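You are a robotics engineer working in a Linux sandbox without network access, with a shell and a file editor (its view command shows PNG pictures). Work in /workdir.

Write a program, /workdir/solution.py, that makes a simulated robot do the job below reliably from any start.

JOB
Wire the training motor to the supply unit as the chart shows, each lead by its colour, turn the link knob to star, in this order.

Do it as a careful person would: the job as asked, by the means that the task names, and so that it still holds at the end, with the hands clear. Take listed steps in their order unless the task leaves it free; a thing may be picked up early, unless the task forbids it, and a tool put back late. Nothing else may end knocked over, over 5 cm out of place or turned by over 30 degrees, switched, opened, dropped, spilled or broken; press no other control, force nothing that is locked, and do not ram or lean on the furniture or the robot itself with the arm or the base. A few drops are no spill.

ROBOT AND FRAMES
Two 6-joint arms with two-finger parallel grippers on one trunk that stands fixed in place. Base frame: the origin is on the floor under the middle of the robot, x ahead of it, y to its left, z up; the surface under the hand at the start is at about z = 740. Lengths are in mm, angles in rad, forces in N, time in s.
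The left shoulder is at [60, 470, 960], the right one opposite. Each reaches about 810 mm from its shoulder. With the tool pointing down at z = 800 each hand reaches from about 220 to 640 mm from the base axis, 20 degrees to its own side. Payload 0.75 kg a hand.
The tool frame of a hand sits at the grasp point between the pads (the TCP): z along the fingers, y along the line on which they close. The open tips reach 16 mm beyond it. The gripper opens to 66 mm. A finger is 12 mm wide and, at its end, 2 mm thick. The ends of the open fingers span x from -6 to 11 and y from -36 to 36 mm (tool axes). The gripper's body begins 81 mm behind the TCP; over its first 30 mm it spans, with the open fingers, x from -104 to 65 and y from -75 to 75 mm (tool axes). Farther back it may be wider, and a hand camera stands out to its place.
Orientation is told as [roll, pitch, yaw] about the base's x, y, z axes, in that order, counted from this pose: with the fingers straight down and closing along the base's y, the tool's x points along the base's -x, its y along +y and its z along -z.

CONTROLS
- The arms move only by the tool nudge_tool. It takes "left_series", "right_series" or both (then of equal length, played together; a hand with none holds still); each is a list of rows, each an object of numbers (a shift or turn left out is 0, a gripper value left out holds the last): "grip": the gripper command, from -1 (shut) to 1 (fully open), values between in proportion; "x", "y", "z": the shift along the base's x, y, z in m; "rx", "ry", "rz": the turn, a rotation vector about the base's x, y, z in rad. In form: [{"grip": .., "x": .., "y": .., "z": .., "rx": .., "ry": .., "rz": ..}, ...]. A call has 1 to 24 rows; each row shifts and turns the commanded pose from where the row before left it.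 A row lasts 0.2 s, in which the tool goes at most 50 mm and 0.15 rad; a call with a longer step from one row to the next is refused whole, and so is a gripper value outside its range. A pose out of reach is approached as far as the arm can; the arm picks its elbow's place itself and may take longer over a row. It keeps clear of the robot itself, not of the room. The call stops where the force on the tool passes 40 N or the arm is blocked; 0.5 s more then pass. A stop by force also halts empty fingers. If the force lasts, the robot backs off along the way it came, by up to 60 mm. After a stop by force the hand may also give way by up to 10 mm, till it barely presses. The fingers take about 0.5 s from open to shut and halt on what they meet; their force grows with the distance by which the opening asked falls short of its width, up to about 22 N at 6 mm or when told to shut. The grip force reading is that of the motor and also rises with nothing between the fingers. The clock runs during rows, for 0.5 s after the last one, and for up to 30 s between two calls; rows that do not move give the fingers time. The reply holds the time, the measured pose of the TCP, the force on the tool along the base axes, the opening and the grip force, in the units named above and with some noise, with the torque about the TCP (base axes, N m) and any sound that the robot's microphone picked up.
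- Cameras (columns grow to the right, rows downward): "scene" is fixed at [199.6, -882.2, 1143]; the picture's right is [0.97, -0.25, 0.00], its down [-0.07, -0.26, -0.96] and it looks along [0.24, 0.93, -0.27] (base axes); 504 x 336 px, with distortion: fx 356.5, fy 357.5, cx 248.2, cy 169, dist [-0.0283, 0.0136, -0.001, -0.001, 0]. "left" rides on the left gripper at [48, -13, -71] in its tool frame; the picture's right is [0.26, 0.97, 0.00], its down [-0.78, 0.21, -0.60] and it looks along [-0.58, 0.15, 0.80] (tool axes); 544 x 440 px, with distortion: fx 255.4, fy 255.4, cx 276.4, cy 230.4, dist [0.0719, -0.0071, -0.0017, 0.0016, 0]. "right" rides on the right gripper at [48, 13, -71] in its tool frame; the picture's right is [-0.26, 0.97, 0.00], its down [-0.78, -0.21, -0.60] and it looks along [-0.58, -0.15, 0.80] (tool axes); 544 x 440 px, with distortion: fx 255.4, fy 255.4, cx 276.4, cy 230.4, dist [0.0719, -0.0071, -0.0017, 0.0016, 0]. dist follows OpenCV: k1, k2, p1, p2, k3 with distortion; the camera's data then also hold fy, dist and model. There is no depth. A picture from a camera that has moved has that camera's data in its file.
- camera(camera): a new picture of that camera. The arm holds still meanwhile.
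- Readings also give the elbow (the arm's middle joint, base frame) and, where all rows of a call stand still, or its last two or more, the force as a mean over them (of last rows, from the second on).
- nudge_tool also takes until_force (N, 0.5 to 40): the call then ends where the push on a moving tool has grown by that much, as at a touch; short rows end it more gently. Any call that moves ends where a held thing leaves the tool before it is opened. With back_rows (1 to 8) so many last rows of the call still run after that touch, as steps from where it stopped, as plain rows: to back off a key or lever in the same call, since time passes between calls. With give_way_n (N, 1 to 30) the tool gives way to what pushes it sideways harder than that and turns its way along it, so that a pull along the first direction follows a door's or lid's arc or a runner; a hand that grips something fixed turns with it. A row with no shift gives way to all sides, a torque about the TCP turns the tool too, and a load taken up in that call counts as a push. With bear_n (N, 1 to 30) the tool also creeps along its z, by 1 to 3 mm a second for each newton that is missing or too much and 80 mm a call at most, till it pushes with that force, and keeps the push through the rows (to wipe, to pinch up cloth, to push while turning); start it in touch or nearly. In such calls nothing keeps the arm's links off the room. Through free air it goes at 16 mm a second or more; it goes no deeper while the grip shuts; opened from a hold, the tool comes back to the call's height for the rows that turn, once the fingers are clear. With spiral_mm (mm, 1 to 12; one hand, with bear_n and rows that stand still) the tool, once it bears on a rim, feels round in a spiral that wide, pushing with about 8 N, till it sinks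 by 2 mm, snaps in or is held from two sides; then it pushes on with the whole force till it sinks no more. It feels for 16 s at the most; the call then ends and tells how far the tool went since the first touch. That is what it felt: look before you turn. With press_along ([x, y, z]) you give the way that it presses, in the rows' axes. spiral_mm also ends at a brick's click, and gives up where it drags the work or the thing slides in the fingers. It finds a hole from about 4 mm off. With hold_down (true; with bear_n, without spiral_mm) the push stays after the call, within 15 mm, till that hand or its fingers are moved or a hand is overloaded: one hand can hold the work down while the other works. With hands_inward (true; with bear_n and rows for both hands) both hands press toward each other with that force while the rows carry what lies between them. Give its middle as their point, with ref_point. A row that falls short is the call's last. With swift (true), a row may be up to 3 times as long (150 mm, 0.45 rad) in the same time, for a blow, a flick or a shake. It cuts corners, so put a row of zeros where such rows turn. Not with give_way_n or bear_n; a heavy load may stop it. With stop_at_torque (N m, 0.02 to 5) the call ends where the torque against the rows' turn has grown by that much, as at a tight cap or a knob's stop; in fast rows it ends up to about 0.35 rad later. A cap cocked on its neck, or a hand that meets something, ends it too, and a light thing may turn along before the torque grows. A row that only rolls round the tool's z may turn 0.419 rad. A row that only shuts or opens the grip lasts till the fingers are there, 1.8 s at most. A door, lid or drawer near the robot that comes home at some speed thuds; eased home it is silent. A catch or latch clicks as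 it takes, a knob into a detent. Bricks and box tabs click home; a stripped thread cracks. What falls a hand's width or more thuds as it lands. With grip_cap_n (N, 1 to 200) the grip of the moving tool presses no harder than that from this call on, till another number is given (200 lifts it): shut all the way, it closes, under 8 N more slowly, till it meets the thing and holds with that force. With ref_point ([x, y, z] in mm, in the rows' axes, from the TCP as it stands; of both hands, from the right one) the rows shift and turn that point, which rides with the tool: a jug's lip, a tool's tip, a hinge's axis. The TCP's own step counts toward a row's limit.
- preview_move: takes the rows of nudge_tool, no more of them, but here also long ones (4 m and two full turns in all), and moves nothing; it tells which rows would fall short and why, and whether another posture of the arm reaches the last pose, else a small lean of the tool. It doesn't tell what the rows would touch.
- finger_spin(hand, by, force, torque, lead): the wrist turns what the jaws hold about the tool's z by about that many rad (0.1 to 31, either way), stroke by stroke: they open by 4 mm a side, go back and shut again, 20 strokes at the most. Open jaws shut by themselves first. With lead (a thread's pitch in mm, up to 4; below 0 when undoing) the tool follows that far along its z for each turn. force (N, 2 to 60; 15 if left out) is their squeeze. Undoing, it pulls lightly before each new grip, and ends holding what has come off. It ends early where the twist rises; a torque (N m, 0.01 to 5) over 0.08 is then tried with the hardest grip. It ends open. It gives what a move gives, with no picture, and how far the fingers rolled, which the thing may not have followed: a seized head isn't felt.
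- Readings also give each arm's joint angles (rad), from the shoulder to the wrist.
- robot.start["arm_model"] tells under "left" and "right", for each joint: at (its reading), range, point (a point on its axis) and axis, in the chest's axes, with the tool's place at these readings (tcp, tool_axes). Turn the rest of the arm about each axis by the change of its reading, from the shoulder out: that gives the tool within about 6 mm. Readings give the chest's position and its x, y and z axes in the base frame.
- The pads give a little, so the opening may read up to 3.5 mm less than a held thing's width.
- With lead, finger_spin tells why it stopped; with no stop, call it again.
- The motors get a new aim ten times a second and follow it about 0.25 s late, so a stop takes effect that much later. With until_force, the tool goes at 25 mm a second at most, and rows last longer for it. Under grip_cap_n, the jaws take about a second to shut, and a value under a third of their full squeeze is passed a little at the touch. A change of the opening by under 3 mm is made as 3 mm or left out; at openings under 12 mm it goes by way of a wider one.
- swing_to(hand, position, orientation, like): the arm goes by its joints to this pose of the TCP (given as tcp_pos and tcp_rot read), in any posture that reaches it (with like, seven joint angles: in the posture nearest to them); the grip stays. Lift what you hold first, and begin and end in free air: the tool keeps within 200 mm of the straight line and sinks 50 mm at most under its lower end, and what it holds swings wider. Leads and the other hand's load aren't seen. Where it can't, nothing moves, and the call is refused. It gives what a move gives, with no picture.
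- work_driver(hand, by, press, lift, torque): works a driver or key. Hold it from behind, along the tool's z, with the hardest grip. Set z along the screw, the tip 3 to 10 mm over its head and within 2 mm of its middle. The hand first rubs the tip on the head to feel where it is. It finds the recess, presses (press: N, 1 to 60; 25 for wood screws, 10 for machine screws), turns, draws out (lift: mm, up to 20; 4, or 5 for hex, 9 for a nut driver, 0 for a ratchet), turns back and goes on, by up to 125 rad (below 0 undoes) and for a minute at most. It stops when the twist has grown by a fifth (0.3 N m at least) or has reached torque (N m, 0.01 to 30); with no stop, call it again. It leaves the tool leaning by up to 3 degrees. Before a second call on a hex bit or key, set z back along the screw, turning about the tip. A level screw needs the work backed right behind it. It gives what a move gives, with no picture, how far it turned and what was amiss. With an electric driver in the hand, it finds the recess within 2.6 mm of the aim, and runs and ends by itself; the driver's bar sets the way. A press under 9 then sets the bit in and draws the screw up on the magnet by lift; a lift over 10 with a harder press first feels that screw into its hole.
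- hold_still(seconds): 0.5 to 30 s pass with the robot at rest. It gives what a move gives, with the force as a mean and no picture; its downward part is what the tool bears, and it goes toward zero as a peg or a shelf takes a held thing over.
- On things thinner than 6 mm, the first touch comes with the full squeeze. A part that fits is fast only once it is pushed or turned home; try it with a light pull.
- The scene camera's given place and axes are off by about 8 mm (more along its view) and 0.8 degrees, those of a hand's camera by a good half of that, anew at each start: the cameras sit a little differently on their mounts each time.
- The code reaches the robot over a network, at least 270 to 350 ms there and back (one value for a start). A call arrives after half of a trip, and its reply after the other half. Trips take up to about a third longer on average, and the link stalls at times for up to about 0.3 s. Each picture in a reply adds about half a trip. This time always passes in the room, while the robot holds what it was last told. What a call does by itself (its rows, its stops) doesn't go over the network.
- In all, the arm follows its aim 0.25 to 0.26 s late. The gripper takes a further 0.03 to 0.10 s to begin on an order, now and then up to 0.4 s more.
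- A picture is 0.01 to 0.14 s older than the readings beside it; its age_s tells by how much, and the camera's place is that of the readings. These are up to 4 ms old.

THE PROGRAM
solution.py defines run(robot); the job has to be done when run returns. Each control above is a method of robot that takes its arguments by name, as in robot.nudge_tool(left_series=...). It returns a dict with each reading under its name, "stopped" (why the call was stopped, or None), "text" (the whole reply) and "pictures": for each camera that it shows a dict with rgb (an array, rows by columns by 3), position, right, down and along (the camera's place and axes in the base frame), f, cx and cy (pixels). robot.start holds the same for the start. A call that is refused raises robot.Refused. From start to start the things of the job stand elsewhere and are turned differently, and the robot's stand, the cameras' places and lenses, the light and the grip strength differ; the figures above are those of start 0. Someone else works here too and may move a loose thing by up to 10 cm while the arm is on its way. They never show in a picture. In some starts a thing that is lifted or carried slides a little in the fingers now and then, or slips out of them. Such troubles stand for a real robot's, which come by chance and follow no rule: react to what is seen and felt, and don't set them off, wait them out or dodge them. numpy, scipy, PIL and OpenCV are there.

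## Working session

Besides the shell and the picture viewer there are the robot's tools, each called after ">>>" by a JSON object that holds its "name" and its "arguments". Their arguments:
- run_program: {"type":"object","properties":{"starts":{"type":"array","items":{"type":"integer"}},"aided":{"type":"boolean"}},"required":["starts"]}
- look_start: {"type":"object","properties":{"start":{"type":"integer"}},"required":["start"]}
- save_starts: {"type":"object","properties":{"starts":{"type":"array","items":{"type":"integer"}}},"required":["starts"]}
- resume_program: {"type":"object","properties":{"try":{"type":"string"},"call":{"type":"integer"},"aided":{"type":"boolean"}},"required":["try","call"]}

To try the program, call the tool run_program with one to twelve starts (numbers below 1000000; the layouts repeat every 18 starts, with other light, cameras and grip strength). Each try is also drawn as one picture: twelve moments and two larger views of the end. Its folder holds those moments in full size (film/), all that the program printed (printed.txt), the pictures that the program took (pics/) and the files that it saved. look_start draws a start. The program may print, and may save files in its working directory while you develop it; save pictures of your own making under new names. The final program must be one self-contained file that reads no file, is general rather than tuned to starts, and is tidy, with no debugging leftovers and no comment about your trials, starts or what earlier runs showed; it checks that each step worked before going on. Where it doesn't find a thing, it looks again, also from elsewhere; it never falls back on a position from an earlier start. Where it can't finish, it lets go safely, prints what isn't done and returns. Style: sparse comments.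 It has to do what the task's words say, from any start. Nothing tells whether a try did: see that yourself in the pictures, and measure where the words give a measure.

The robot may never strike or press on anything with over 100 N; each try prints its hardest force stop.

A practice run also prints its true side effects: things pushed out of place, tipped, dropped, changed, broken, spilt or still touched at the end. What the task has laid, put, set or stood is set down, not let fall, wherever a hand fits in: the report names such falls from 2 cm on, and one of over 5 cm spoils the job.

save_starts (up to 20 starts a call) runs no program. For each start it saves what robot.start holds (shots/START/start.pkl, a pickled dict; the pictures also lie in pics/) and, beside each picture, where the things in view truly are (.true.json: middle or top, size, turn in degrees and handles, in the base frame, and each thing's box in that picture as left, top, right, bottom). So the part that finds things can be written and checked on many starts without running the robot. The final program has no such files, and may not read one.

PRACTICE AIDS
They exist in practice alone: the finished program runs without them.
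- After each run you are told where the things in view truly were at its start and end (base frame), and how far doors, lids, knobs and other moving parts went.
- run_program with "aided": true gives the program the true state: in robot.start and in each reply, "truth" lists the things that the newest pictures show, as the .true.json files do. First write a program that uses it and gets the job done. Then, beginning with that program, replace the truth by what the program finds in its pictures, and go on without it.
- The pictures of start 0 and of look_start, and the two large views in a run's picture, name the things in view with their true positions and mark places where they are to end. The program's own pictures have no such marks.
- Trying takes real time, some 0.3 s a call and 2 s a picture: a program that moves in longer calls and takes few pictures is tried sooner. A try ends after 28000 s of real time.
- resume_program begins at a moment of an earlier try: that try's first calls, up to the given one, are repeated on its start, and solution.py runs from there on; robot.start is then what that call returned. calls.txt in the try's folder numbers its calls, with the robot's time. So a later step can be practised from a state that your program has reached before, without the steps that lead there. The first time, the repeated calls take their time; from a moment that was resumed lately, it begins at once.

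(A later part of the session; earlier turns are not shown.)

>>> {"name": "run_program", "arguments": {"starts": [48,132,169,134,148,131,178,109,174,129], "aided": true}}

```text
start 48: the program ran to its end; ended at 905 s after 507 calls; force stops 0; side effects: none; picture: runs/038_start48/film.png
truly, at the start (base frame, mm): brown lead middle [349.0, -14.0, 743.0]; brown plug middle [364.0, 247.0, 746.0], turned 126.0 degrees; brown plug middle [334.0, -276.0, 746.0], turned 126.0 degrees; black lead middle [489.0, 133.0, 743.0]; black plug middle [507.0, 394.0, 746.0], turned 43.0 degrees; black plug middle [471.0, -128.0, 746.0], turned 52.0 degrees; grey lead middle [291.0, 83.0, 743.0]; grey plug middle [292.0, 345.0, 746.0], turned 50.0 degrees; grey plug middle [291.0, -179.0, 746.0], turned 46.0 degrees; blue lead middle [434.0, 62.0, 743.0]; blue plug middle [488.0, 318.0, 746.0], turned 75.0 degrees; blue plug middle [380.0, -195.0, 746.0], turned 50.0 degrees; green lead middle [337.0, 62.0, 743.0]; green plug middle [351.0, 323.0, 746.0], turned 130.0 degrees; green plug middle [324.0, -200.0, 746.0], turned 109.0 degrees; link knob middle [582.0, -20.0, 830.0], turned to -45.0 degrees (shut -45.0, open 45.0)
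truly, at the end (base frame, mm): brown lead middle [411.0, 147.0, 763.0]; brown plug middle [522.0, 310.0, 788.0], turned -13.0 degrees; brown plug middle [522.0, -20.0, 788.0], turned -91.0 degrees; black lead middle [396.0, 147.0, 759.0]; black plug middle [522.0, 270.0, 788.0], turned 69.0 degrees; black plug middle [522.0, 20.0, 788.0], turned -90.0 degrees; grey lead middle [432.0, 86.0, 763.0]; grey plug middle [522.0, 230.0, 788.0], turned -39.0 degrees; grey plug middle [504.0, -59.0, 799.0], turned 53.0 degrees; blue lead middle [402.0, 49.0, 762.0]; blue plug middle [522.0, 190.0, 788.0], turned -31.0 degrees; green lead middle [384.0, 101.0, 763.0]; green plug middle [522.0, 150.0, 788.0], turned 54.0 degrees; green plug middle [522.0, 60.0, 788.0], turned -90.0 degrees; link knob middle [582.0, -20.0, 830.0], turned to 45.0 degrees (shut -45.0, open 45.0); relay middle [360.0, -435.0, 758.0], turned -78.0 degrees
truly, parts that move: link knob turns from -45 (shut) to 45 (open) degrees: -45 at the start, -45 to 45 on the way, 45 at the end
Trying anew: the fingers do not get down beside the black plug.
Trying anew: the right arm cannot reach [ 468. -106.  772.].
Trying anew: the right arm cannot reach [413. -67. 777.].
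Trying anew: the right arm cannot reach [411. -70. 776.].
Done: the motor is wired and the knob is at star.

start 132: the program ran to its end; ended at 712 s after 422 calls; force stops 0; side effects: none; picture: runs/038_start132/film.png
truly, at the start (base frame, mm): brown lead middle [375.0, -71.0, 743.0]; brown plug middle [365.0, 189.0, 746.0], turned 176.0 degrees; brown plug middle [375.0, -328.0, 746.0], turned -8.0 degrees; black lead middle [494.0, -25.0, 743.0]; black plug middle [435.0, 229.0, 747.0], turned -70.0 degrees; black plug middle [534.0, -284.0, 746.0], turned 81.0 degrees; grey lead middle [373.0, -121.0, 745.0]; grey plug middle [409.0, 136.0, 746.0], turned -40.0 degrees; grey plug middle [341.0, -378.0, 746.0], turned -180.0 degrees; blue lead middle [454.0, 99.0, 743.0]; blue plug middle [480.0, 360.0, 746.0], turned 114.0 degrees; blue plug middle [427.0, -161.0, 746.0], turned 44.0 degrees; green lead middle [385.0, 93.0, 744.0]; green plug middle [408.0, 352.0, 746.0], turned 105.0 degrees; green plug middle [297.0, -138.0, 747.0], turned -141.0 degrees; link knob middle [582.0, -120.0, 830.0], turned to -45.0 degrees (shut -45.0, open 45.0)
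truly, at the end (base frame, mm): brown lead middle [411.0, 40.0, 763.0]; brown plug middle [522.0, 210.0, 788.0], turned -55.0 degrees; brown plug middle [522.0, -120.0, 788.0], turned -90.0 degrees; black lead middle [397.0, 43.0, 762.0]; black plug middle [522.0, 170.0, 788.0], turned -33.0 degrees; black plug middle [522.0, -80.0, 788.0], turned 161.0 degrees; grey lead middle [404.0, -7.0, 766.0]; grey plug middle [522.0, 130.0, 788.0], turned 83.0 degrees; grey plug middle [522.0, -160.0, 788.0], turned -75.0 degrees; blue lead middle [430.0, -20.0, 764.0]; blue plug middle [522.0, 90.0, 788.0], turned -13.0 degrees; blue plug middle [522.0, -200.0, 788.0], turned -19.0 degrees; green lead middle [412.0, 55.0, 769.0]; green plug middle [522.0, 50.0, 788.0], turned -90.0 degrees; green plug middle [522.0, -40.0, 788.0], turned -90.0 degrees; relay middle [360.0, -535.0, 758.0], turned -78.0 degrees
truly, parts that move: link knob turns from -45 (shut) to 45 (open) degrees: -45 at the start, -45 to 45 on the way, 45 at the end
Done: the motor is wired and the knob is at star.

start 169: the program ran to its end; ended at 678 s after 399 calls; force stops 0; side effects: none; picture: runs/038_start169/film.png
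truly, at the start (base frame, mm): brown lead middle [497.0, -114.0, 743.0]; brown plug middle [501.0, 148.0, 746.0], turned 126.0 degrees; brown plug middle [493.0, -376.0, 746.0], turned 129.0 degrees; black lead middle [455.0, -31.0, 743.0]; black plug middle [468.0, 229.0, 746.0], turned 12.0 degrees; black plug middle [408.0, -287.0, 746.0], turned 6.0 degrees; grey lead middle [304.0, -35.0, 743.0]; grey plug middle [296.0, 227.0, 746.0], turned 62.0 degrees; grey plug middle [300.0, -297.0, 746.0], turned 61.0 degrees; blue lead middle [415.0, 63.0, 743.0]; blue plug middle [452.0, 321.0, 746.0], turned 47.0 degrees; blue plug middle [374.0, -194.0, 746.0], turned 8.0 degrees; green lead middle [337.0, 68.0, 743.0]; green plug middle [316.0, 329.0, 746.0], turned 124.0 degrees; green plug middle [360.0, -194.0, 746.0], turned 30.0 degrees; link knob middle [582.0, -120.0, 830.0], turned to -45.0 degrees (shut -45.0, open 45.0)
truly, at the end (base frame, mm): brown lead middle [412.0, 43.0, 762.0]; brown plug middle [522.0, 210.0, 788.0], turned -34.0 degrees; brown plug middle [522.0, -120.0, 788.0], turned -83.0 degrees; black lead middle [397.0, 34.0, 758.0]; black plug middle [522.0, 170.0, 788.0], turned -36.0 degrees; black plug middle [522.0, -80.0, 788.0], turned -100.0 degrees; grey lead middle [400.0, -18.0, 767.0]; grey plug middle [522.0, 130.0, 788.0], turned 56.0 degrees; grey plug middle [522.0, -160.0, 788.0], turned -144.0 degrees; blue lead middle [409.0, -37.0, 764.0]; blue plug middle [522.0, 90.0, 788.0], turned -44.0 degrees; blue plug middle [522.0, -200.0, 788.0], turned 5.0 degrees; green lead middle [384.0, 1.0, 760.0]; green plug middle [522.0, 50.0, 788.0], turned -88.0 degrees; green plug middle [522.0, -40.0, 788.0], turned -91.0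 degrees; link knob middle [582.0, -120.0, 830.0], turned to 45.0 degrees (shut -45.0, open 45.0)
truly, parts that move: link knob turns from -45 (shut) to 45 (open) degrees: -45 at the start, -45 to 45 on the way, 45 at the end
Done: the motor is wired and the knob is at star.

start 134: the program ran to its end; ended at 701 s after 399 calls; force stops 0; side effects: none; picture: runs/038_start134/film.png
truly, at the start (base frame, mm): brown lead middle [393.0, -46.0, 743.0]; brown plug middle [391.0, 216.0, 746.0], turned 128.0 degrees; brown plug middle [394.0, -308.0, 746.0], turned 130.0 degrees; black lead middle [486.0, -18.0, 743.0]; black plug middle [498.0, 244.0, 746.0], turned 45.0 degrees; black plug middle [473.0, -280.0, 746.0], turned 53.0 degrees; grey lead middle [332.0, -123.0, 743.0]; grey plug middle [313.0, 138.0, 746.0], turned 54.0 degrees; grey plug middle [351.0, -384.0, 746.0], turned 50.0 degrees; blue lead middle [433.0, -9.0, 743.0]; blue plug middle [437.0, 253.0, 746.0], turned 86.0 degrees; blue plug middle [429.0, -271.0, 746.0], turned 62.0 degrees; green lead middle [446.0, -153.0, 743.0]; green plug middle [447.0, 108.0, 746.0], turned 128.0 degrees; green plug middle [418.0, -413.0, 746.0], turned 95.0 degrees; link knob middle [582.0, -170.0, 830.0], turned to -45.0 degrees (shut -45.0, open 45.0)
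truly, at the end (base frame, mm): brown lead middle [416.0, -19.0, 765.0]; brown plug middle [522.0, 160.0, 788.0], turned -28.0 degrees; brown plug middle [522.0, -170.0, 788.0], turned -99.0 degrees; black lead middle [396.0, -12.0, 758.0]; black plug middle [522.0, 120.0, 788.0], turned 55.0 degrees; grey lead middle [409.0, -65.0, 766.0]; grey plug middle [522.0, 80.0, 788.0], turned -56.0 degrees; grey plug middle [521.0, -210.0, 788.0], turned 102.0 degrees; blue lead middle [406.0, -85.0, 766.0]; blue plug middle [522.0, 40.0, 788.0], turned -88.0 degrees; blue plug middle [522.0, -250.0, 788.0], turned -64.0 degrees; green lead middle [385.0, -52.0, 760.0]; green plug middle [522.0, 0.0, 788.0], turned -89.0 degrees; link knob middle [582.0, -170.0, 830.0], turned to 45.0 degrees (shut -45.0, open 45.0); relay middle [360.0, -585.0, 758.0], turned -78.0 degrees; scrap tray middle [505.0, 430.0, 755.0], turned -90.0 degrees
truly, parts that move: link knob turns from -45 (shut) to 45 (open) degrees: -45 at the start, -45 to 45 on the way, 45 at the end
Done: the motor is wired and the knob is at star.

start 148: the program ran to its end; ended at 901 s after 529 calls; force stops 0; side effects: none; picture: runs/038_start148/film.png
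truly, at the start (base frame, mm): brown lead middle [416.0, -165.0, 744.0]; brown plug middle [366.0, 86.0, 746.0], turned 103.0 degrees; brown plug middle [411.0, -426.0, 746.0], turned 114.0 degrees; black lead middle [431.0, -71.0, 744.0]; black plug middle [446.0, 187.0, 746.0], turned 150.0 degrees; black plug middle [431.0, -332.0, 746.0], turned 8.0 degrees; grey lead middle [253.0, -170.0, 743.0]; grey plug middle [234.0, 91.0, 746.0], turned 54.0 degrees; grey plug middle [271.0, -432.0, 746.0], turned 50.0 degrees; blue lead middle [365.0, -46.0, 743.0]; blue plug middle [348.0, 216.0, 746.0], turned 72.0 degrees; blue plug middle [384.0, -307.0, 746.0], turned 72.0 degrees; green lead middle [305.0, -126.0, 743.0]; green plug middle [275.0, 134.0, 746.0], turned 140.0 degrees; green plug middle [335.0, -386.0, 746.0], turned 118.0 degrees; link knob middle [532.0, -220.0, 830.0], turned to -45.0 degrees (shut -45.0, open 45.0)
truly, at the end (base frame, mm): brown lead middle [363.0, -61.0, 762.0]; brown plug middle [472.0, 110.0, 788.0], turned -28.0 degrees; brown plug middle [472.0, -220.0, 788.0], turned 105.0 degrees; black lead middle [350.0, -77.0, 760.0]; black plug middle [472.0, 70.0, 788.0], turned -18.0 degrees; black plug middle [472.0, -180.0, 788.0], turned -150.0 degrees; grey lead middle [350.0, -115.0, 765.0]; grey plug middle [472.0, 30.0, 788.0], turned -77.0 degrees; grey plug middle [472.0, -260.0, 788.0], turned 148.0 degrees; blue lead middle [364.0, -127.0, 762.0]; blue plug middle [472.0, -10.0, 788.0], turned -88.0 degrees; blue plug middle [472.0, -300.0, 788.0], turned -90.0 degrees; green lead middle [333.0, -103.0, 762.0]; green plug middle [472.0, -50.0, 788.0], turned -32.0 degrees; green plug middle [472.0, -140.0, 788.0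], turned -95.0 degrees; link knob middle [532.0, -220.0, 830.0], turned to 45.0 degrees (shut -45.0, open 45.0)
truly, parts that move: link knob turns from -45 (shut) to 45 (open) degrees: -45 at the start, -45 to 45 on the way, 45 at the end
Trying anew: the fingers do not get down beside the black plug.
Trying anew: the fingers do not get down beside the black plug.
Done: the motor is wired and the knob is at star.

start 131: the program ran to its end; ended at 755 s after 419 calls; force stops 0; side effects: none; picture: runs/038_start131/film.png
truly, at the start (base frame, mm): brown lead middle [308.0, -47.0, 743.0]; brown plug middle [346.0, 211.0, 746.0], turned -156.0 degrees; brown plug middle [284.0, -307.0, 746.0], turned -153.0 degrees; black lead middle [372.0, -45.0, 743.0]; black plug middle [401.0, 215.0, 746.0], turned 69.0 degrees; black plug middle [342.0, -306.0, 746.0], turned 24.0 degrees; grey lead middle [237.0, -21.0, 743.0]; grey plug middle [233.0, 241.0, 746.0], turned 51.0 degrees; grey plug middle [242.0, -283.0, 746.0], turned 47.0 degrees; blue lead middle [435.0, 117.0, 743.0]; blue plug middle [429.0, 379.0, 746.0], turned 88.0 degrees; blue plug middle [441.0, -145.0, 746.0], turned 64.0 degrees; green lead middle [391.0, 98.0, 745.0]; green plug middle [382.0, 354.0, 746.0], turned 1.0 degrees; green plug middle [335.0, -143.0, 747.0], turned -126.0 degrees; link knob middle [532.0, -70.0, 830.0], turned to -45.0 degrees (shut -45.0, open 45.0)
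truly, at the end (base frame, mm): brown lead middle [361.0, 95.0, 767.0]; brown plug middle [472.0, 260.0, 788.0], turned 11.0 degrees; brown plug middle [472.0, -70.0, 788.0], turned -155.0 degrees; black lead middle [348.0, 82.0, 761.0]; black plug middle [472.0, 220.0, 788.0], turned -25.0 degrees; black plug middle [472.0, -30.0, 788.0], turned -92.0 degrees; grey lead middle [350.0, 37.0, 762.0]; grey plug middle [472.0, 180.0, 788.0], turned 50.0 degrees; grey plug middle [472.0, -110.0, 788.0], turned 154.0 degrees; blue lead middle [420.0, -25.0, 758.0]; blue plug middle [472.0, 140.0, 788.0], turned 10.0 degrees; blue plug middle [472.0, -150.0, 788.0], turned -94.0 degrees; green lead middle [390.0, 10.0, 761.0]; green plug middle [472.0, 100.0, 788.0], turned -42.0 degrees; green plug middle [472.0, 10.0, 788.0], turned -90.0 degrees; link knob middle [532.0, -70.0, 830.0], turned to 45.0 degrees (shut -45.0, open 45.0)
truly, parts that move: link knob turns from -45 (shut) to 45 (open) degrees: -45 at the start, -45 to 45 on the way, 45 at the end
Done: the motor is wired and the knob is at star.

start 178: the program ran to its end; ended at 669 s after 392 calls; force stops 0; side effects: none; picture: runs/038_start178/film.png
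truly, at the start (base frame, mm): brown lead middle [345.0, -102.0, 743.0]; brown plug middle [313.0, 158.0, 746.0], turned 111.0 degrees; brown plug middle [375.0, -362.0, 746.0], turned 128.0 degrees; black lead middle [412.0, -60.0, 743.0]; black plug middle [409.0, 201.0, 747.0], turned -89.0 degrees; black plug middle [414.0, -323.0, 746.0], turned 59.0 degrees; grey lead middle [263.0, -87.0, 743.0]; grey plug middle [243.0, 175.0, 746.0], turned 54.0 degrees; grey plug middle [283.0, -348.0, 746.0], turned 50.0 degrees; blue lead middle [417.0, 92.0, 743.0]; blue plug middle [466.0, -155.0, 746.0], turned -41.0 degrees; green lead middle [346.0, 5.0, 743.0]; green plug middle [316.0, 266.0, 746.0], turned 118.0 degrees; green plug middle [376.0, -255.0, 746.0], turned 118.0 degrees; link knob middle [532.0, -120.0, 830.0], turned to -45.0 degrees (shut -45.0, open 45.0); yellow tray middle [490.0, -495.0, 755.0], turned -90.0 degrees
truly, at the end (base frame, mm): brown lead middle [362.0, 44.0, 762.0]; brown plug middle [472.0, 210.0, 788.0], turned -37.0 degrees; brown plug middle [472.0, -120.0, 788.0], turned -131.0 degrees; black lead middle [368.0, 14.0, 761.0]; black plug middle [472.0, 170.0, 788.0], turned 20.0 degrees; black plug middle [472.0, -80.0, 788.0], turned 106.0 degrees; grey lead middle [350.0, -16.0, 766.0]; grey plug middle [472.0, 130.0, 788.0], turned 22.0 degrees; grey plug middle [472.0, -160.0, 788.0], turned -179.0 degrees; blue lead middle [372.0, -23.0, 762.0]; blue plug middle [472.0, 90.0, 788.0], turned -99.0 degrees; blue plug middle [472.0, -200.0, 788.0], turned -90.0 degrees; green lead middle [337.0, -12.0, 761.0]; green plug middle [472.0, 50.0, 788.0], turned -18.0 degrees; green plug middle [472.0, -40.0, 788.0],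 turned -169.0 degrees; link knob middle [532.0, -120.0, 830.0], turned to 45.0 degrees (shut -45.0, open 45.0)
truly, parts that move: link knob turns from -45 (shut) to 45 (open) degrees: -45 at the start, -45 to 45 on the way, 45 at the end
Done: the motor is wired and the knob is at star.

start 109: the program ran to its end; ended at 918 s after 528 calls; force stops 1, the hardest at 40 N; side effects: none; picture: runs/038_start109/film.png
truly, at the start (base frame, mm): brown lead middle [373.0, -125.0, 743.0]; brown plug middle [394.0, 135.0, 746.0], turned 27.0 degrees; brown plug middle [358.0, -387.0, 746.0], turned 156.0 degrees; black lead middle [493.0, -144.0, 745.0]; black plug middle [511.0, 116.0, 746.0], turned -91.0 degrees; black plug middle [478.0, -406.0, 746.0], turned 51.0 degrees; grey lead middle [372.0, 39.0, 744.0]; grey plug middle [391.0, 298.0, 746.0], turned 7.0 degrees; grey plug middle [381.0, -221.0, 747.0], turned -87.0 degrees; blue lead middle [489.0, -3.0, 743.0]; blue plug middle [522.0, 250.0, 746.0], turned 95.0 degrees; blue plug middle [431.0, -249.0, 746.0], turned 169.0 degrees; green lead middle [470.0, 47.0, 743.0]; green plug middle [441.0, 307.0, 746.0], turned 108.0 degrees; green plug middle [511.0, -212.0, 746.0], turned 63.0 degrees; link knob middle [582.0, -170.0, 830.0], turned to -45.0 degrees (shut -45.0, open 45.0)
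truly, at the end (base frame, mm): brown lead middle [460.0, -45.0, 781.0]; brown plug middle [522.0, 160.0, 788.0], turned -68.0 degrees; brown plug middle [521.0, -170.0, 788.0], turned 99.0 degrees; black lead middle [438.0, -53.0, 780.0]; black plug middle [521.0, 120.0, 788.0], turned -92.0 degrees; grey lead middle [421.0, -39.0, 770.0]; grey plug middle [522.0, 80.0, 788.0], turned -86.0 degrees; grey plug middle [522.0, -210.0, 788.0], turned -178.0 degrees; blue lead middle [450.0, -114.0, 760.0]; blue plug middle [522.0, 40.0, 788.0], turned -87.0 degrees; green lead middle [385.0, -52.0, 763.0]; green plug middle [522.0, 0.0, 788.0], turned -90.0 degrees; green plug middle [522.0, -90.0, 788.0], turned -91.0 degrees; new coil middle [380.0, 505.0, 755.0], turned -90.0 degrees; relay middle [360.0, -585.0, 758.0], turned -78.0 degrees; fuse middle [330.0, -665.0, 765.0], turned -78.0 degrees
truly, parts that move: link knob turns from -45 (shut) to 45 (open) degrees: -45 at the start, -45 to 45 on the way, 45 at the end
Trying anew: the right hand met something on its way.
Trying anew: the green plug is not seen where it was.
Trying anew: the black plug is not seen where it was.
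Trying anew: the fingers do not get down beside the grey plug.
Trying anew: the fingers do not get down beside the grey plug.
Done: the motor is wired and the knob is at star.

start 174: the program ran to its end; ended at 707 s after 393 calls; force stops 0; side effects: none; picture: runs/038_start174/film.png
truly, at the start (base frame, mm): brown lead middle [349.0, -14.0, 743.0]; brown plug middle [364.0, 247.0, 746.0], turned 126.0 degrees; brown plug middle [334.0, -276.0, 746.0], turned 126.0 degrees; black lead middle [489.0, 133.0, 743.0]; black plug middle [507.0, 394.0, 746.0], turned 43.0 degrees; black plug middle [471.0, -128.0, 746.0], turned 52.0 degrees; grey lead middle [291.0, 83.0, 743.0]; grey plug middle [292.0, 345.0, 746.0], turned 50.0 degrees; grey plug middle [291.0, -179.0, 746.0], turned 46.0 degrees; blue lead middle [434.0, 62.0, 743.0]; blue plug middle [488.0, 318.0, 746.0], turned 75.0 degrees; blue plug middle [380.0, -195.0, 746.0], turned 50.0 degrees; green lead middle [337.0, 62.0, 743.0]; green plug middle [351.0, 323.0, 746.0], turned 130.0 degrees; green plug middle [324.0, -200.0, 746.0], turned 109.0 degrees; link knob middle [582.0, -20.0, 830.0], turned to -45.0 degrees (shut -45.0, open 45.0)
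truly, at the end (base frame, mm): brown lead middle [410.0, 146.0, 767.0]; brown plug middle [522.0, 310.0, 788.0], turned -39.0 degrees; brown plug middle [522.0, -20.0, 788.0], turned -90.0 degrees; black lead middle [396.0, 139.0, 760.0]; black plug middle [522.0, 270.0, 788.0], turned -59.0 degrees; black plug middle [522.0, 20.0, 788.0], turned -90.0 degrees; grey lead middle [400.0, 83.0, 765.0]; grey plug middle [522.0, 230.0, 788.0], turned 43.0 degrees; grey plug middle [522.0, -60.0, 788.0], turned -86.0 degrees; blue lead middle [402.0, 50.0, 763.0]; blue plug middle [522.0, 190.0, 788.0], turned -25.0 degrees; blue plug middle [522.0, -100.0, 788.0], turned -72.0 degrees; green lead middle [384.0, 103.0, 764.0]; green plug middle [522.0, 150.0, 788.0], turned 44.0 degrees; green plug middle [522.0, 60.0, 788.0], turned -90.0 degrees; link knob middle [582.0, -20.0, 830.0], turned to 45.0 degrees (shut -45.0, open 45.0)
truly, parts that move: link knob turns from -45 (shut) to 45 (open) degrees: -45 at the start, -45 to 45 on the way, 45 at the end
Done: the motor is wired and the knob is at star.

start 129: the program ran to its end; ended at 692 s after 390 calls; force stops 0; side effects: none; picture: runs/038_start129/film.png
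truly, at the start (base frame, mm): brown lead middle [390.0, -14.0, 743.0]; brown plug middle [391.0, 249.0, 746.0], turned 123.0 degrees; brown plug middle [389.0, -275.0, 746.0], turned -171.0 degrees; black lead middle [471.0, -75.0, 743.0]; black plug middle [467.0, 187.0, 747.0], turned -92.0 degrees; black plug middle [476.0, -337.0, 746.0], turned 72.0 degrees; grey lead middle [375.0, -110.0, 743.0]; grey plug middle [360.0, 152.0, 746.0], turned 63.0 degrees; grey plug middle [392.0, -371.0, 746.0], turned 57.0 degrees; blue lead middle [459.0, 22.0, 743.0]; blue plug middle [488.0, 283.0, 746.0], turned 102.0 degrees; blue plug middle [430.0, -238.0, 746.0], turned 12.0 degrees; green lead middle [334.0, -37.0, 743.0]; green plug middle [342.0, 225.0, 746.0], turned 131.0 degrees; green plug middle [328.0, -299.0, 746.0], turned 110.0 degrees; link knob middle [582.0, -170.0, 830.0], turned to -45.0 degrees (shut -45.0, open 45.0)
truly, at the end (base frame, mm): brown lead middle [410.0, -6.0, 762.0]; brown plug middle [522.0, 160.0, 788.0], turned 59.0 degrees; brown plug middle [522.0, -170.0, 788.0], turned 133.0 degrees; black lead middle [405.0, -30.0, 761.0]; black plug middle [522.0, 120.0, 788.0], turned 50.0 degrees; black plug middle [522.0, -130.0, 788.0], turned -102.0 degrees; grey lead middle [401.0, -65.0, 762.0]; grey plug middle [522.0, 80.0, 788.0], turned -88.0 degrees; grey plug middle [522.0, -210.0, 788.0], turned -36.0 degrees; blue lead middle [418.0, -90.0, 760.0]; blue plug middle [522.0, 40.0, 788.0], turned -90.0 degrees; blue plug middle [522.0, -250.0, 788.0], turned -90.0 degrees; green lead middle [383.0, -46.0, 763.0]; green plug middle [522.0, 0.0, 788.0], turned -89.0 degrees; green plug middle [522.0, -90.0, 788.0], turned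 -157.0 degrees; link knob middle [582.0, -170.0, 830.0], turned to 45.0 degrees (shut -45.0, open 45.0)
truly, parts that move: link knob turns from -45 (shut) to 45 (open) degrees: -45 at the start, -45 to 45 on the way, 45 at the end
Done: the motor is wired and the knob is at star.
```

```bash
cd /workdir && ls runs | tail -12 && grep -n -E "TASK|SEATED|NOSNAP|TROUBLE|inspect|RESEAT|MISSED|STOP|support|units" runs/038_start48/log.txt | cut -c1-220
```

```text
032_start48
032_start49
038_start109
038_start129
038_start131
038_start132
038_start134
038_start148
038_start169
038_start174
038_start178
038_start48
23:[49] support [ 31  24  99 161  92  45  80 101 102 121  26   7   1   2  71  24  30 120 129   6  56  16]
24:[49] units ['supply', 'motor'] {'brown': {'supply': 0, 'motor': 2}, 'black': {'supply': 1, 'motor': 1}, 'grey': {'supply': 2, 'motor': 3}, 'blue': {'supply': 3, 'motor': 4}, 'green': {'supply': 4, 'motor': 0}} [np.int
35:[62] TASK green supply left 15.0 [348.01 316.09 746.76] 
55:[88] SEATED supply green T[522 150 788] t90
56:[88] TASK blue supply left 15.0 [483.85 312.32 747.45] 
75:[114] SEATED supply blue T[522 190 788] t90
76:[114] TASK brown supply left 15.0 [360.99 240.31 746.41] 
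95:[140] SEATED supply brown T[522 310 788] t90
96:[140] TASK grey supply left 15.0 [289.09 337.08 745.85] 
115:[166] SEATED supply grey T[522 230 788] t90
116:[166] TASK black supply left 15.0 [503.47 388.07 746.16] 
122:[178] TROUBLE the fingers do not get down beside the black plug
123:[178] TASK black supply left 15.0 [503.4  388.65 746.07] 
133:[194] TASK black supply left 15.0 [385.32 350.39 748.39] 
154:[222] SEATED supply black T[522 270 788] t90
166:[244] TASK green motor right 15.0 [ 323.45 -227.48  745.79] 
186:[271] SEATED motor green T[522  60 788] t90
187:[271] TASK black motor right 15.0 [ 469.09 -114.33  745.82] 
192:[277] TROUBLE the right arm cannot reach [ 468. -106.  772.]
193:[277] TASK black motor right 15.0 [ 466.92 -114.16  745.17] 
203:[293] TASK black motor right 15.0 [408.3  -75.05 748.89] 
208:[301] TROUBLE the right arm cannot reach [413. -67. 777.]
209:[301] TASK brown motor right 15.0 [ 342.46 -112.24  746.51] 
232:[332] SEATED motor brown T[522 -20 788] t90
233:[332] TASK black motor right 15.0 [405.32 -81.27 746.77] 
238:[339] TROUBLE the right arm cannot reach [411. -70. 776.]
239:[339] TASK black motor right 15.0 [404.84 -80.89 746.54] 
247:[353] TASK grey motor right 15.0 [ 291.08 -171.54  746.53] 
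276:[388] MISSED again 15.52 8.38
293:[407] NOSNAP motor grey T[504 -60 799] t106
295:[410] inspect motor grey 0 0.73 [-0.27 -0.13  0.07] T[504 -60 799] t106
296:[410] RESEAT motor grey 0.0 right
304:[426] NOSNAP motor grey T[504 -59 799] t105
306:[429] inspect motor grey 0 0.75 [-0.01  0.49 -0.09] T[504 -59 799] t105
307:[429] TASK black motor right 15.0 [ 407.37 -101.41  746.98] 
327:[457] SEATED motor black T[522  20 788] t90
328:[457] TASK blue motor right 15.0 [ 378.26 -209.7   748.12] 
349:[485] SEATED motor blue T[ 522 -100  788] t90
351:[488] inspect motor brown 0 0.96 [ 0.32 -0.82 -0.21] T[522 -20 788] t90
352:[488] inspect motor grey None 0.74 [2.4  0.41 0.02] T[504 -59 799] t105
353:[488] inspect motor black None 0.99 [ 1.63 -0.52 -0.55] T[522  20 788] t90
354:[488] inspect motor blue None 0.95 [ 0.3  -0.63  0.18] T[ 522 -100  788] t90
355:[488] inspect motor green None 1.0 [ 0.36 -0.62 -0.36] T[522  60 788] t90
357:[491] inspect supply grey 0 0.95 [ 0.94  0.02 -0.16] T[522 230 788] t90
358:[491] inspect supply blue None 0.98 [ 0.65 -0.12 -0.02] T[522 190 788] t90
359:[491] inspect supply black None 0.75 [ 1.    0.34 -0.07] T[522 270 788] t90
360:[491] inspect supply green None 1.0 [ 0.71  0.06 -0.04] T[522 150 788] t90
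361:[491] inspect supply brown None 0.99 [0.53 0.16 0.09] T[522 310 788] t90
```

View /workdir/runs/038_start48/film.png

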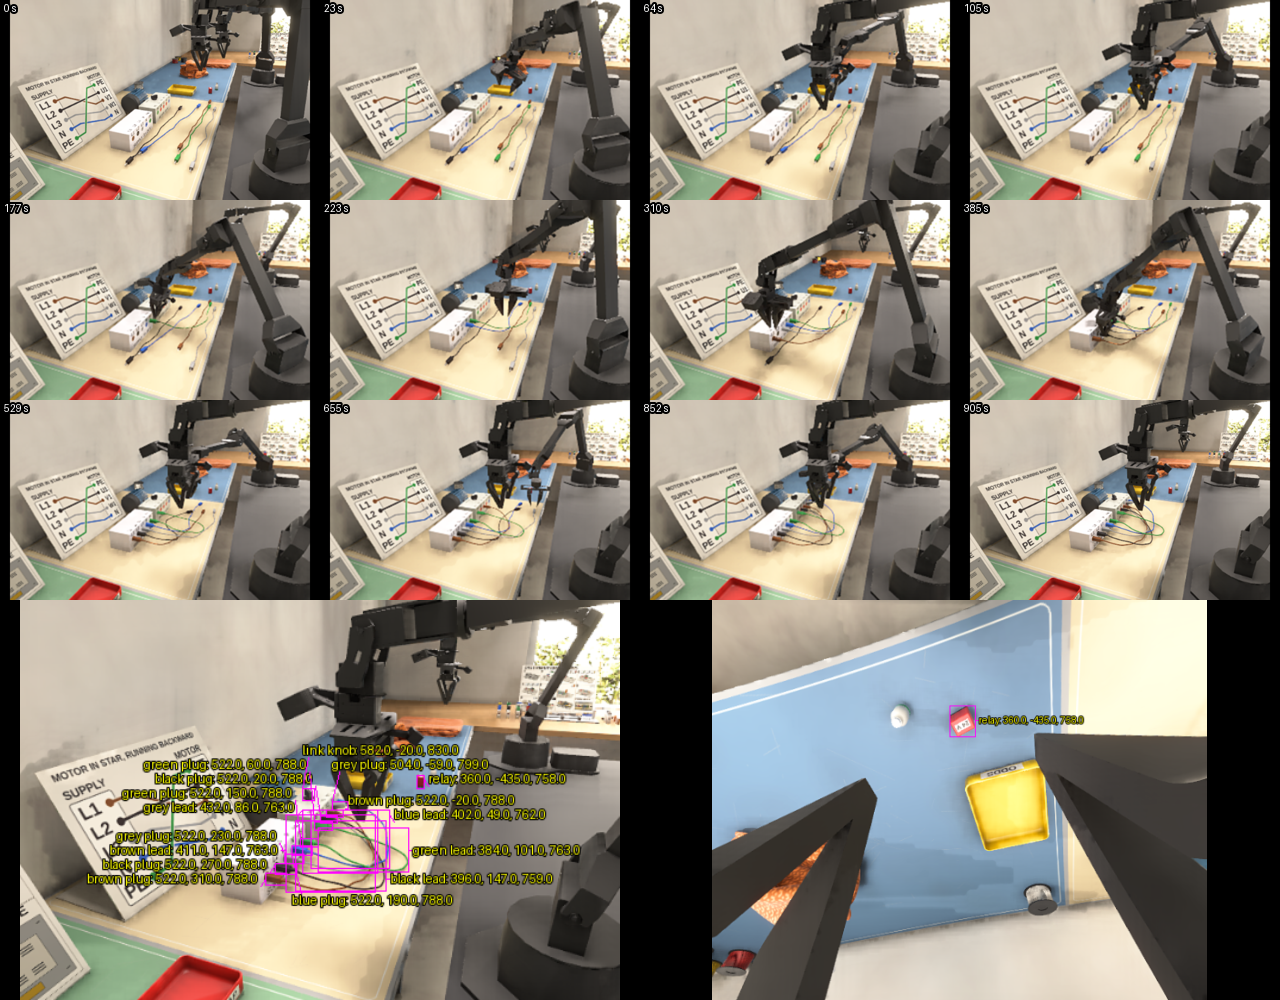

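```bash
cd /workdir && sed -n 187,306p runs/038_start48/log.txt | cut -c1-230; cat show.py; cat devhead.py | head -80
```

```text
[271] TASK black motor right 15.0 [ 469.09 -114.33  745.82] 
[274] view 60 above black
[274] grasp right 0.0 3.08 (True, array([-1. ,  0. , -2.8]), array([15.,  8.]), 26)
[277] view 61 near black
[277] near [ 466.77 -114.15  744.16] 4.04 [2.16 0.19] 1.0 0.99 T[ 465 -124  746] e[-2.2  2.9 -1.5]
[277] TROUBLE the right arm cannot reach [ 468. -106.  772.]
[277] TASK black motor right 15.0 [ 466.92 -114.16  745.17] 
[280] view 62 above black
[280] grasp right 0.0 7.43 (True, array([-4. , -2. , -2.8]), array([15.,  8.]), 22)
[280] grasp left 0.0 10.22 (array([498.76, -49.74, 742.62]), array([ 0,  0, -3]), array([20., 20.]), 20)
[280] grasp right 0.0 5.9 (True, array([-4. ,  0. , -2.8]), array([0., 0.]), 26)
[283] view 63 near black
[283] near [ 467.25 -113.61  745.71] 5.6 [-1.27 -2.4 ] 0.83 0.93 T[ 465 -124  746] e[-1.8  3.5 -0.5]
[287]   down [ 0.46  2.09 -0.1 ] [ 0.2 -0.2  2.4]
[288] shut 12.1 [-1.12 -0.   12.63] 0.05 T[ 466 -125  747] e[-1.1  3.5 -1.5]
[291] put down [408.3  -75.05 748.89] 12.1
[293] TASK black motor right 15.0 [408.3  -75.05 748.89] 
[296] view 64 above black
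[296] grasp right 0.0 1.87 (True, array([-8. ,  0. , -2.8]), array([15.,  8.]), 26)
[301] view 65 near black
[301] near [405.92 -79.66 749.22] 8.98 [ 2.51 -0.99] 0.97 1.0 T[401 -88 750] e[-1.2  3.2 -0.4]
[301] TROUBLE the right arm cannot reach [413. -67. 777.]
[301] TASK brown motor right 15.0 [ 342.46 -112.24  746.51] 
[305] view 66 above brown
[305] grasp right 0.0 0.38 (True, array([-4. ,  0. , -2.8]), array([15.,  0.]), 26)
[308] view 67 near brown
[308] near [ 340.51 -111.48  745.39] 4.99 [ 0.36 -4.62] 1.0 1.0 T[ 342 -122  746] e[-2.   2.5 -0.6]
[312]   down [0.02 0.64 0.41] [0.7 1.2 2.4]
[313] shut 12.1 [-2.03 -0.   13.74] 15.07 T[ 343 -121  746] e[-2.   1.5 -0.6]
[316] view 68 held brown
[316] hold 12.1 1.0 [1.29 0.02 1.44] 0.4 T[488 -15 789] e[-0.6  2.4 -0.7]
[316] ring None roll 18.0 536.78
[317]   in 12 [-3.51 -3.25 -6.12] T[492 -24 789] t88
[318]   in 6 [-0.28 -0.54  0.29] T[500 -21 791] t89
[319]   in 2 [-0.92 -0.   -0.03] T[503 -20 789] t89
[320]   in -1.5 [-1.14 -0.86 -1.29] T[505 -20 786] t89
[321]   in 12 [ 1.16 -0.93 -2.84] T[496 -21 792] t89
[322]   in 6 [0.13 0.64 1.89] T[500 -19 793] t89
[323]   in 2 [-0.62 -0.01  0.41] T[503 -20 790] t89
[324]   in -1.5 [-0.05  0.05  0.06] T[506 -20 787] t89
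[325]   push 5 0 0 [0. 0.] [ 5.06 -0.3   0.21] [-13.4  -8.8   0.7]  T[510 -20 788] t89
[326]   push 9 0 0 [0. 0.] [ 9.71 -0.38  0.38] [-11.5  -4.7  -2.5]  T[515 -20 788] t89
[327]   push 12 0 0 [ 0.24 -0.41] [11.55 -0.39  0.09] [-20.6 -10.4  -0.6]  T[517 -20 788] t89
[328]   push 15 -0.7 0 [0.42 0.1 ] [12.75 -0.56  0.06] [-21.2  -7.9  -0.1]  T[518 -20 788] t89
[329]   push 18 -0.7 0 [0.94 0.42] [16.88 -0.87  1.45] [-16.5  -1.4  -4. ] snap T[522 -20 789] t88
[332] SEATED motor brown T[522 -20 788] t90
[332] TASK black motor right 15.0 [405.32 -81.27 746.77] 
[336] view 69 above black
[336] grasp right 0.0 4.86 (True, array([-4. ,  0. , -2.8]), array([15.,  8.]), 26)
[339] view 70 near black
[339] near [404.98 -80.21 747.82] 7.57 [ 4.93 -2.69] 0.98 1.0 T[401 -88 750] e[-2.1  2.6 -1.5]
[339] TROUBLE the right arm cannot reach [411. -70. 776.]
[339] TASK black motor right 15.0 [404.84 -80.89 746.54] 
[342] view 71 above black
[342] grasp right 0.0 8.08 (True, array([-1. ,  0. , -1.2]), array([15.,  8.]), 26)
[342] grasp left 0.0 7.84 (array([438.15, -53.43, 742.75]), array([ 0,  0, -3]), array([ 0., 20.]), 20)
[342] grasp right 0.0 5.95 (array([438.15, -53.43, 742.75]), array([ 0,  0, -3]), array([0., 0.]), 20)
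[346] view 72 cord black
[349] pinched [-0.4  -0.06 -0.08] 2.3 [-1.5 -0.9  6.1]
[351] put down [ 407.37 -101.41  746.98] 2.3
[353] TASK grey motor right 15.0 [ 291.08 -171.54  746.53] 
[356] view 73 above grey
[356] grasp right 0.0 0.38 (True, array([-4. ,  0. , -2.8]), array([15.,  0.]), 26)
[360] view 74 near grey
[360] near [ 289.39 -139.12  749.67] 9.13 [-2.9 -1.4] 0.57 0.73 T[ 291 -149  746] e[-2.7 17.8  3.3]
[364]   down [1.96 0.08 0.39] [-3.9 -4.9  2.9]
[365] shut 12.1 [ 0.85  0.   13.8 ] 15.34 T[ 293 -148  747] e[-3.9 16.9  2.3]
[368] view 75 held grey
[368] hold 12.1 0.54 [ 1.62 -0.02 -0.29] 1.53 T[470 -56 784] e[15.7  2.2  1.5]
[368] ring None roll 6.0 537.27
[369]   in 12 [-4.2  -0.87 -4.89] T[476 -60 789] t90
[370]   in 6 [-4.77  2.42 -3.09] T[480 -57 788] t90
[371]   in 2 [-3.71  3.62 -0.59] T[484 -56 787] t89
[372]   in -1.5 [-2.98  5.21  1.91] T[488 -55 787] t89
[373]   in 12 [ 3.04 -4.42 -4.09] T[483 -64 789] t89
[374]   in 6 [ 0.21 -2.2   0.71] T[485 -62 791] t90
[375]   in 2 [0.33 0.66 2.88] T[488 -59 791] t89
[376]   in -1.5 [-1.46  2.08  1.14] T[489 -58 787] t89
[377]   in 12 [ 5.57 -4.91 -3.81] T[485 -64 790] t89
[378]   in 6 [ 1.17 -2.27 -0.17] T[486 -62 790] t89
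[379]   in 2 [-1.13 -0.08  1.19] T[487 -60 789] t89
[380]   in -1.5 [-2.09  2.98 -0.75] T[489 -57 785] t89
[381]   push 5 0 0 [0. 0.] [ 2.56  3.85 -0.16] [-12.6  -5.9   1.9]  T[492 -56 786] t89
[382]   push 9 0 0 [0. 0.] [4.05 3.07 1.12] [-11.3  -1.8   1.1]  T[494 -57 788] t89
[383]   push 12 0 0 [0. 0.] [5.93 1.37 1.67] [-22.6 -12.   -1.2]  T[495 -58 788] t89
[384]   push 15 -0.7 0 [ 4.27 -1.37] [8.29 3.14 3.05] [-12.5  -0.4   0.4]  T[497 -57 789] t91
[385]   push 18 -0.7 0 [ 1.99 -5.  ] [9.96 1.83 0.74] [-26.2 -11.2   4.4]  T[499 -58 787] t92
[386]   push 21 -0.7 0 [ 4.17 -1.54] [12.47  3.14  3.19] [-22.7  -6.3   1.2]  T[501 -57 789] t91
[387]   push 22 -2.5 0 [ 2. -5.] [17.99  3.32  5.5 ] [-13.6   6.4   7.4]  T[506 -57 791] t92
[388] MISSED again 15.52 8.38
[392] view 76 held grey
[392] hold 12.1 0.61 [-1.07 -0.11 -3.31] -1.58 T[472 -54 789] e[16.   2.  -1.9]
[392] ring [-0.    0.01  0.12] roll 6.0 542.54
[393]   in 12 [ 1.28  0.15 -1.05] T[481 -59 796] t94
[394]   in 6 [0.17 1.17 2.36] T[485 -59 795] t93
[395]   in 2 [-1.59 -1.15  0.8 ] T[486 -61 792] t93
[396]   in -1.5 [-1.27 -0.42  0.53] T[489 -60 789] t93
[397]   push 5 0 0 [0. 0.] [ 5.08 -2.48  2.23] [-9.6 -4.7  1.6]  T[494 -62 791] t93
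[398]   push 9 0 0 [0. 0.] [ 8.56 -2.5   4.59] [-15.9  -8.4  -0.3]  T[498 -63 794] t93
[399]   push 12 0 0 [ 0.08 -5.  ] [11.14 -1.99  1.84] [-17.2  -4.9   3.2]  T[500 -62 791] t93
[400]   push 15 -0.7 0 [-1.12 -1.52] [16.66 -3.16  3.96] [-16.   -1.7   1.4]  T[506 -64 793] t92
[401]   push 18 -0.7 0 [ 1.26 -5.  ] [16.99 -2.17  2.55] [-27.3 -10.5   6.1]  T[506 -63 792] t92
[402]   push 21 -0.7 0 [-0.01 -3.3 ] [16.99 -1.71  2.84] [-32.4 -10.8   5.1]  T[506 -62 792] t93
[403]   push 22 -2.5 0 [-1.8  -3.16] [20.04 -1.3   1.99] [-12.9  12.1   7.5]  T[506 -62 791] t90
[405] view 77 held grey
[405] hold 12.1 0.64 [-3.35  0.44  1.36] -0.78 T[503 -59 790] e[15.8  2.7 -0.1]
[407] NOSNAP motor grey T[504 -60 799] t106
[410] view 78 seat grey
[410] inspect motor grey 0 0.73 [-0.27 -0.13  0.07] T[504 -60 799] t106
[410] RESEAT motor grey 0.0 right
[417]   push 5 0 0 [0. 0.] [17.69 -0.16  1.6 ] [-15.8 -10.8   0.5]  T[506 -61 802] t111
[418]   push 9 0 0 [0. 0.] [17.85  0.01  1.36] [-8.1  1.2  2.5]  T[506 -61 802] t111
[419]   push 12 0 0 [-0.42  0.6 ] [17.93  0.25  1.28] [-14.8  -3.6   1.5]  T[506 -61 802] t111
[420]   push 15 -0.7 0 [-1.23  1.12] [18.82  0.28  0.41] [-12.    4.7  -0.4]  T[506 -61 801] t107
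[421]   push 18 -0.7 0 [-1.71  3.54] [19.09  0.18  0.69] [-19.6   1.2  -4. ]  T[506 -61 801] t107
[422]   push 21 -0.7 0 [-1.7   4.04] [19.23  0.15  1.07] [-19.1  -0.8  -3.5]  T[506 -61 801] t107
[423]   push 22 -2.5 0 [-1.61  3.35] [23.72  0.28 -0.5 ] [-12.3   7.   -3. ]  T[506 -60 797] t98
[426] NOSNAP motor grey T[504 -59 799] t105
[429] view 79 seat grey
[429] inspect motor grey 0 0.75 [-0.01  0.49 -0.09] T[504 -59 799] t105
exec(open('dev.py').read())
D,V=load(sys.argv[1]); cols=int(sys.argv[2]); sc=float(sys.argv[3])
idx=[int(a) for a in sys.argv[4:]] or range(len(V))
ims=[]
for i in idx:
    im=bgr(V[i].rgb); cv2.putText(im,f'{i} {V[i].tag}',(4,16),0,.6,(0,0,255),2); ims.append(im)
cv2.imwrite('v/a.png',mont(ims,cols,sc))

import pickle, time
LOG = dict(views=[], calls=[], notes=[])
_TXT = open("log.txt", "w"); _RGB = open("rgb.bin", "wb"); LOG["npics"] = 0
np.set_printoptions(precision=2, suppress=True, linewidth=220)
def note(*a):
    _TXT.write(f"[{len(LOG['calls'])}] " + " ".join(str(round(float(x), 2)) if isinstance(x, (float, np.floating)) else str(x) for x in a) + "\n"); _TXT.flush()
    if a[0] == "TROUBLE":
        LOG["troubles"] = LOG.get("troubles", 0) + 1
        if LOG["troubles"] > 9: raise RuntimeError("too many troubles")
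    if LOG.get("break") == len(LOG["calls"]): LOG["break"] = None; raise Resumed
class Resumed(BaseException): pass
def keep(tag, view, **info):
    LOG["views"].append(dict(tag=tag, call=len(LOG["calls"]), rgb=LOG["npics"] - 1, f=view.f, centre=view.centre, dist=view.dist, q=view.q, opening=view.opening,
        hand="left" if view.chain.points[0][1] > 0 else "right", error=view.chain.error.copy(), **info))
    note("view", len(LOG["views"]) - 1, tag)
class Recorder:
    def __init__(self, robot):
        self.queue = []; self._r = robot; self.start = robot.start; self.Refused = robot.Refused; LOG["start"] = dict(robot.start)
    def __getattr__(self, name):
        f = getattr(self._r, name)
        def g(**k):
            if self.queue:
                n, _, o = self.queue.pop(0); assert n == name, (n, name, len(LOG["calls"]))
            else: o = f(**k)
            rec = {a: b for a, b in o.items() if a != "pictures"}
            if name == "camera":
                h = k["camera"]; _RGB.write(np.ascontiguousarray(o["pictures"][h]["rgb"], np.uint8).tobytes()); _RGB.flush()
                rec["pictures"] = {h: {**o["pictures"][h], "rgb": LOG["npics"]}}; LOG["npics"] += 1
            LOG["calls"].append((name, k, pickle.dumps(rec)))
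            if len(LOG["calls"]) % 60 == 0: dump()
            return o
        return g
def dump():
    pickle.dump(LOG, open("log.pkl", "wb"))
def truth(arm, plug):
    t = [np.array(x["centre"]) for x in arm.reply.get("truth", []) if x["name"] == plug.colour + " plug"]
    if not t: return ""
    c = plug.at([8, 0, 0]); t = min(t, key=lambda x: np.linalg.norm(x - c))
    return f"T{t.astype(int)} e{np.round(c - t, 1)}"
LOG["cands"] = []; LOG["states"] = {}
def state(job):
    P = lambda p: (p.colour, p.place.copy(), p.axes.copy(), p.score)
    LOG["states"][len(LOG["calls"])] = dict(arms=[dict(error=a.chain.error.copy(), tint=a.chain.tint, play=a.play.copy(), asked=a.asked, busy=a.busy, q=a.q.copy(), opening=a.opening) for a in job.arms],
        units={n: (u.middle.copy(), u.yaw) for n, u in job.units.items()}, wiring=job.wiring, slope=job.slope.copy(), loose=[P(p) for p in job.loose], seated={k: P(p) for k, p in job.seated.items()},
        fails={c: list(v) for c, v in job.failures.items()}, tries=dict(job.tries), aside=set(job.moved_aside), under=[set(p.under) for p in job.loose], not_there=[P(p) for p in job.not_there], standing_out=dict(job.standing_out))
def restore(robot, run, upto):
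    D = pickle.load(open(f"/workdir/runs/{run}/log.pkl", "rb")); call = max(c for c in D["states"] if c <= upto); S = D["states"][call]
    LOG["calls"][:] = D["calls"][:call]; D["calls"] = [(n, k, pickle.loads(o) if isinstance(o, bytes) else o) for n, k, o in D["calls"]]; robot.queue = D["calls"][call:upto]; LOG["states"] = {c: s for c, s in D["states"].items() if c <= upto}
    robot.start = LOG["start"] = D["start"]; LOG["truth"] = D["truth"]; job = Job(robot)
    for a, s in zip(job.arms, S["arms"]):
        a.chain.error, a.chain.tint, a.play, a.asked, a.busy, a.q, a.opening = (s[k] for k in ("error", "tint", "play", "asked", "busy", "q", "opening"))
    job.units = {n: Unit(n, *u) for n, u in S["units"].items()}; job.wiring, job.slope = S["wiring"], S["slope"]
    job.loose = [Plug(*p) for p in S["loose"]]; job.seated = {k: Plug(*p) for k, p in S["seated"].items()}
    for p, u in zip(job.loose, S.get("under", [])): p.under = u
    job.failures.update(S.get("fails", {})); job.tries.update(S.get("tries", {})); job.not_there = [Plug(*p) for p in S.get("not_there", [])]; job.standing_out = S.get("standing_out", {}); job.moved_aside = S.get("aside", set())
    for _, _, o in robot.queue:
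        for p in o.get("pictures", {}).values():
            if isinstance(p["rgb"], int): p["rgb"] = np.array(np.memmap(f"/workdir/runs/{run}/rgb.bin", np.uint8, "r").reshape(-1, 440, 544, 3)[p["rgb"]])
    return job
def replay(robot, run, upto):
    job = restore(robot, run, upto); LOG["break"] = upto
    try: job.connect(*job.next_task())
    except Resumed: pass
    return job
def pose_truth(arm, colour, near):
    P = [t for t in arm.reply.get("truth", []) if t["name"] == colour + " plug" and np.linalg.norm(t["centre"] - near) < 60]
    return " ".join(f"T{np.array(t['centre']).astype(int)} t{t['tilt']:.0f}" for t in P)
```

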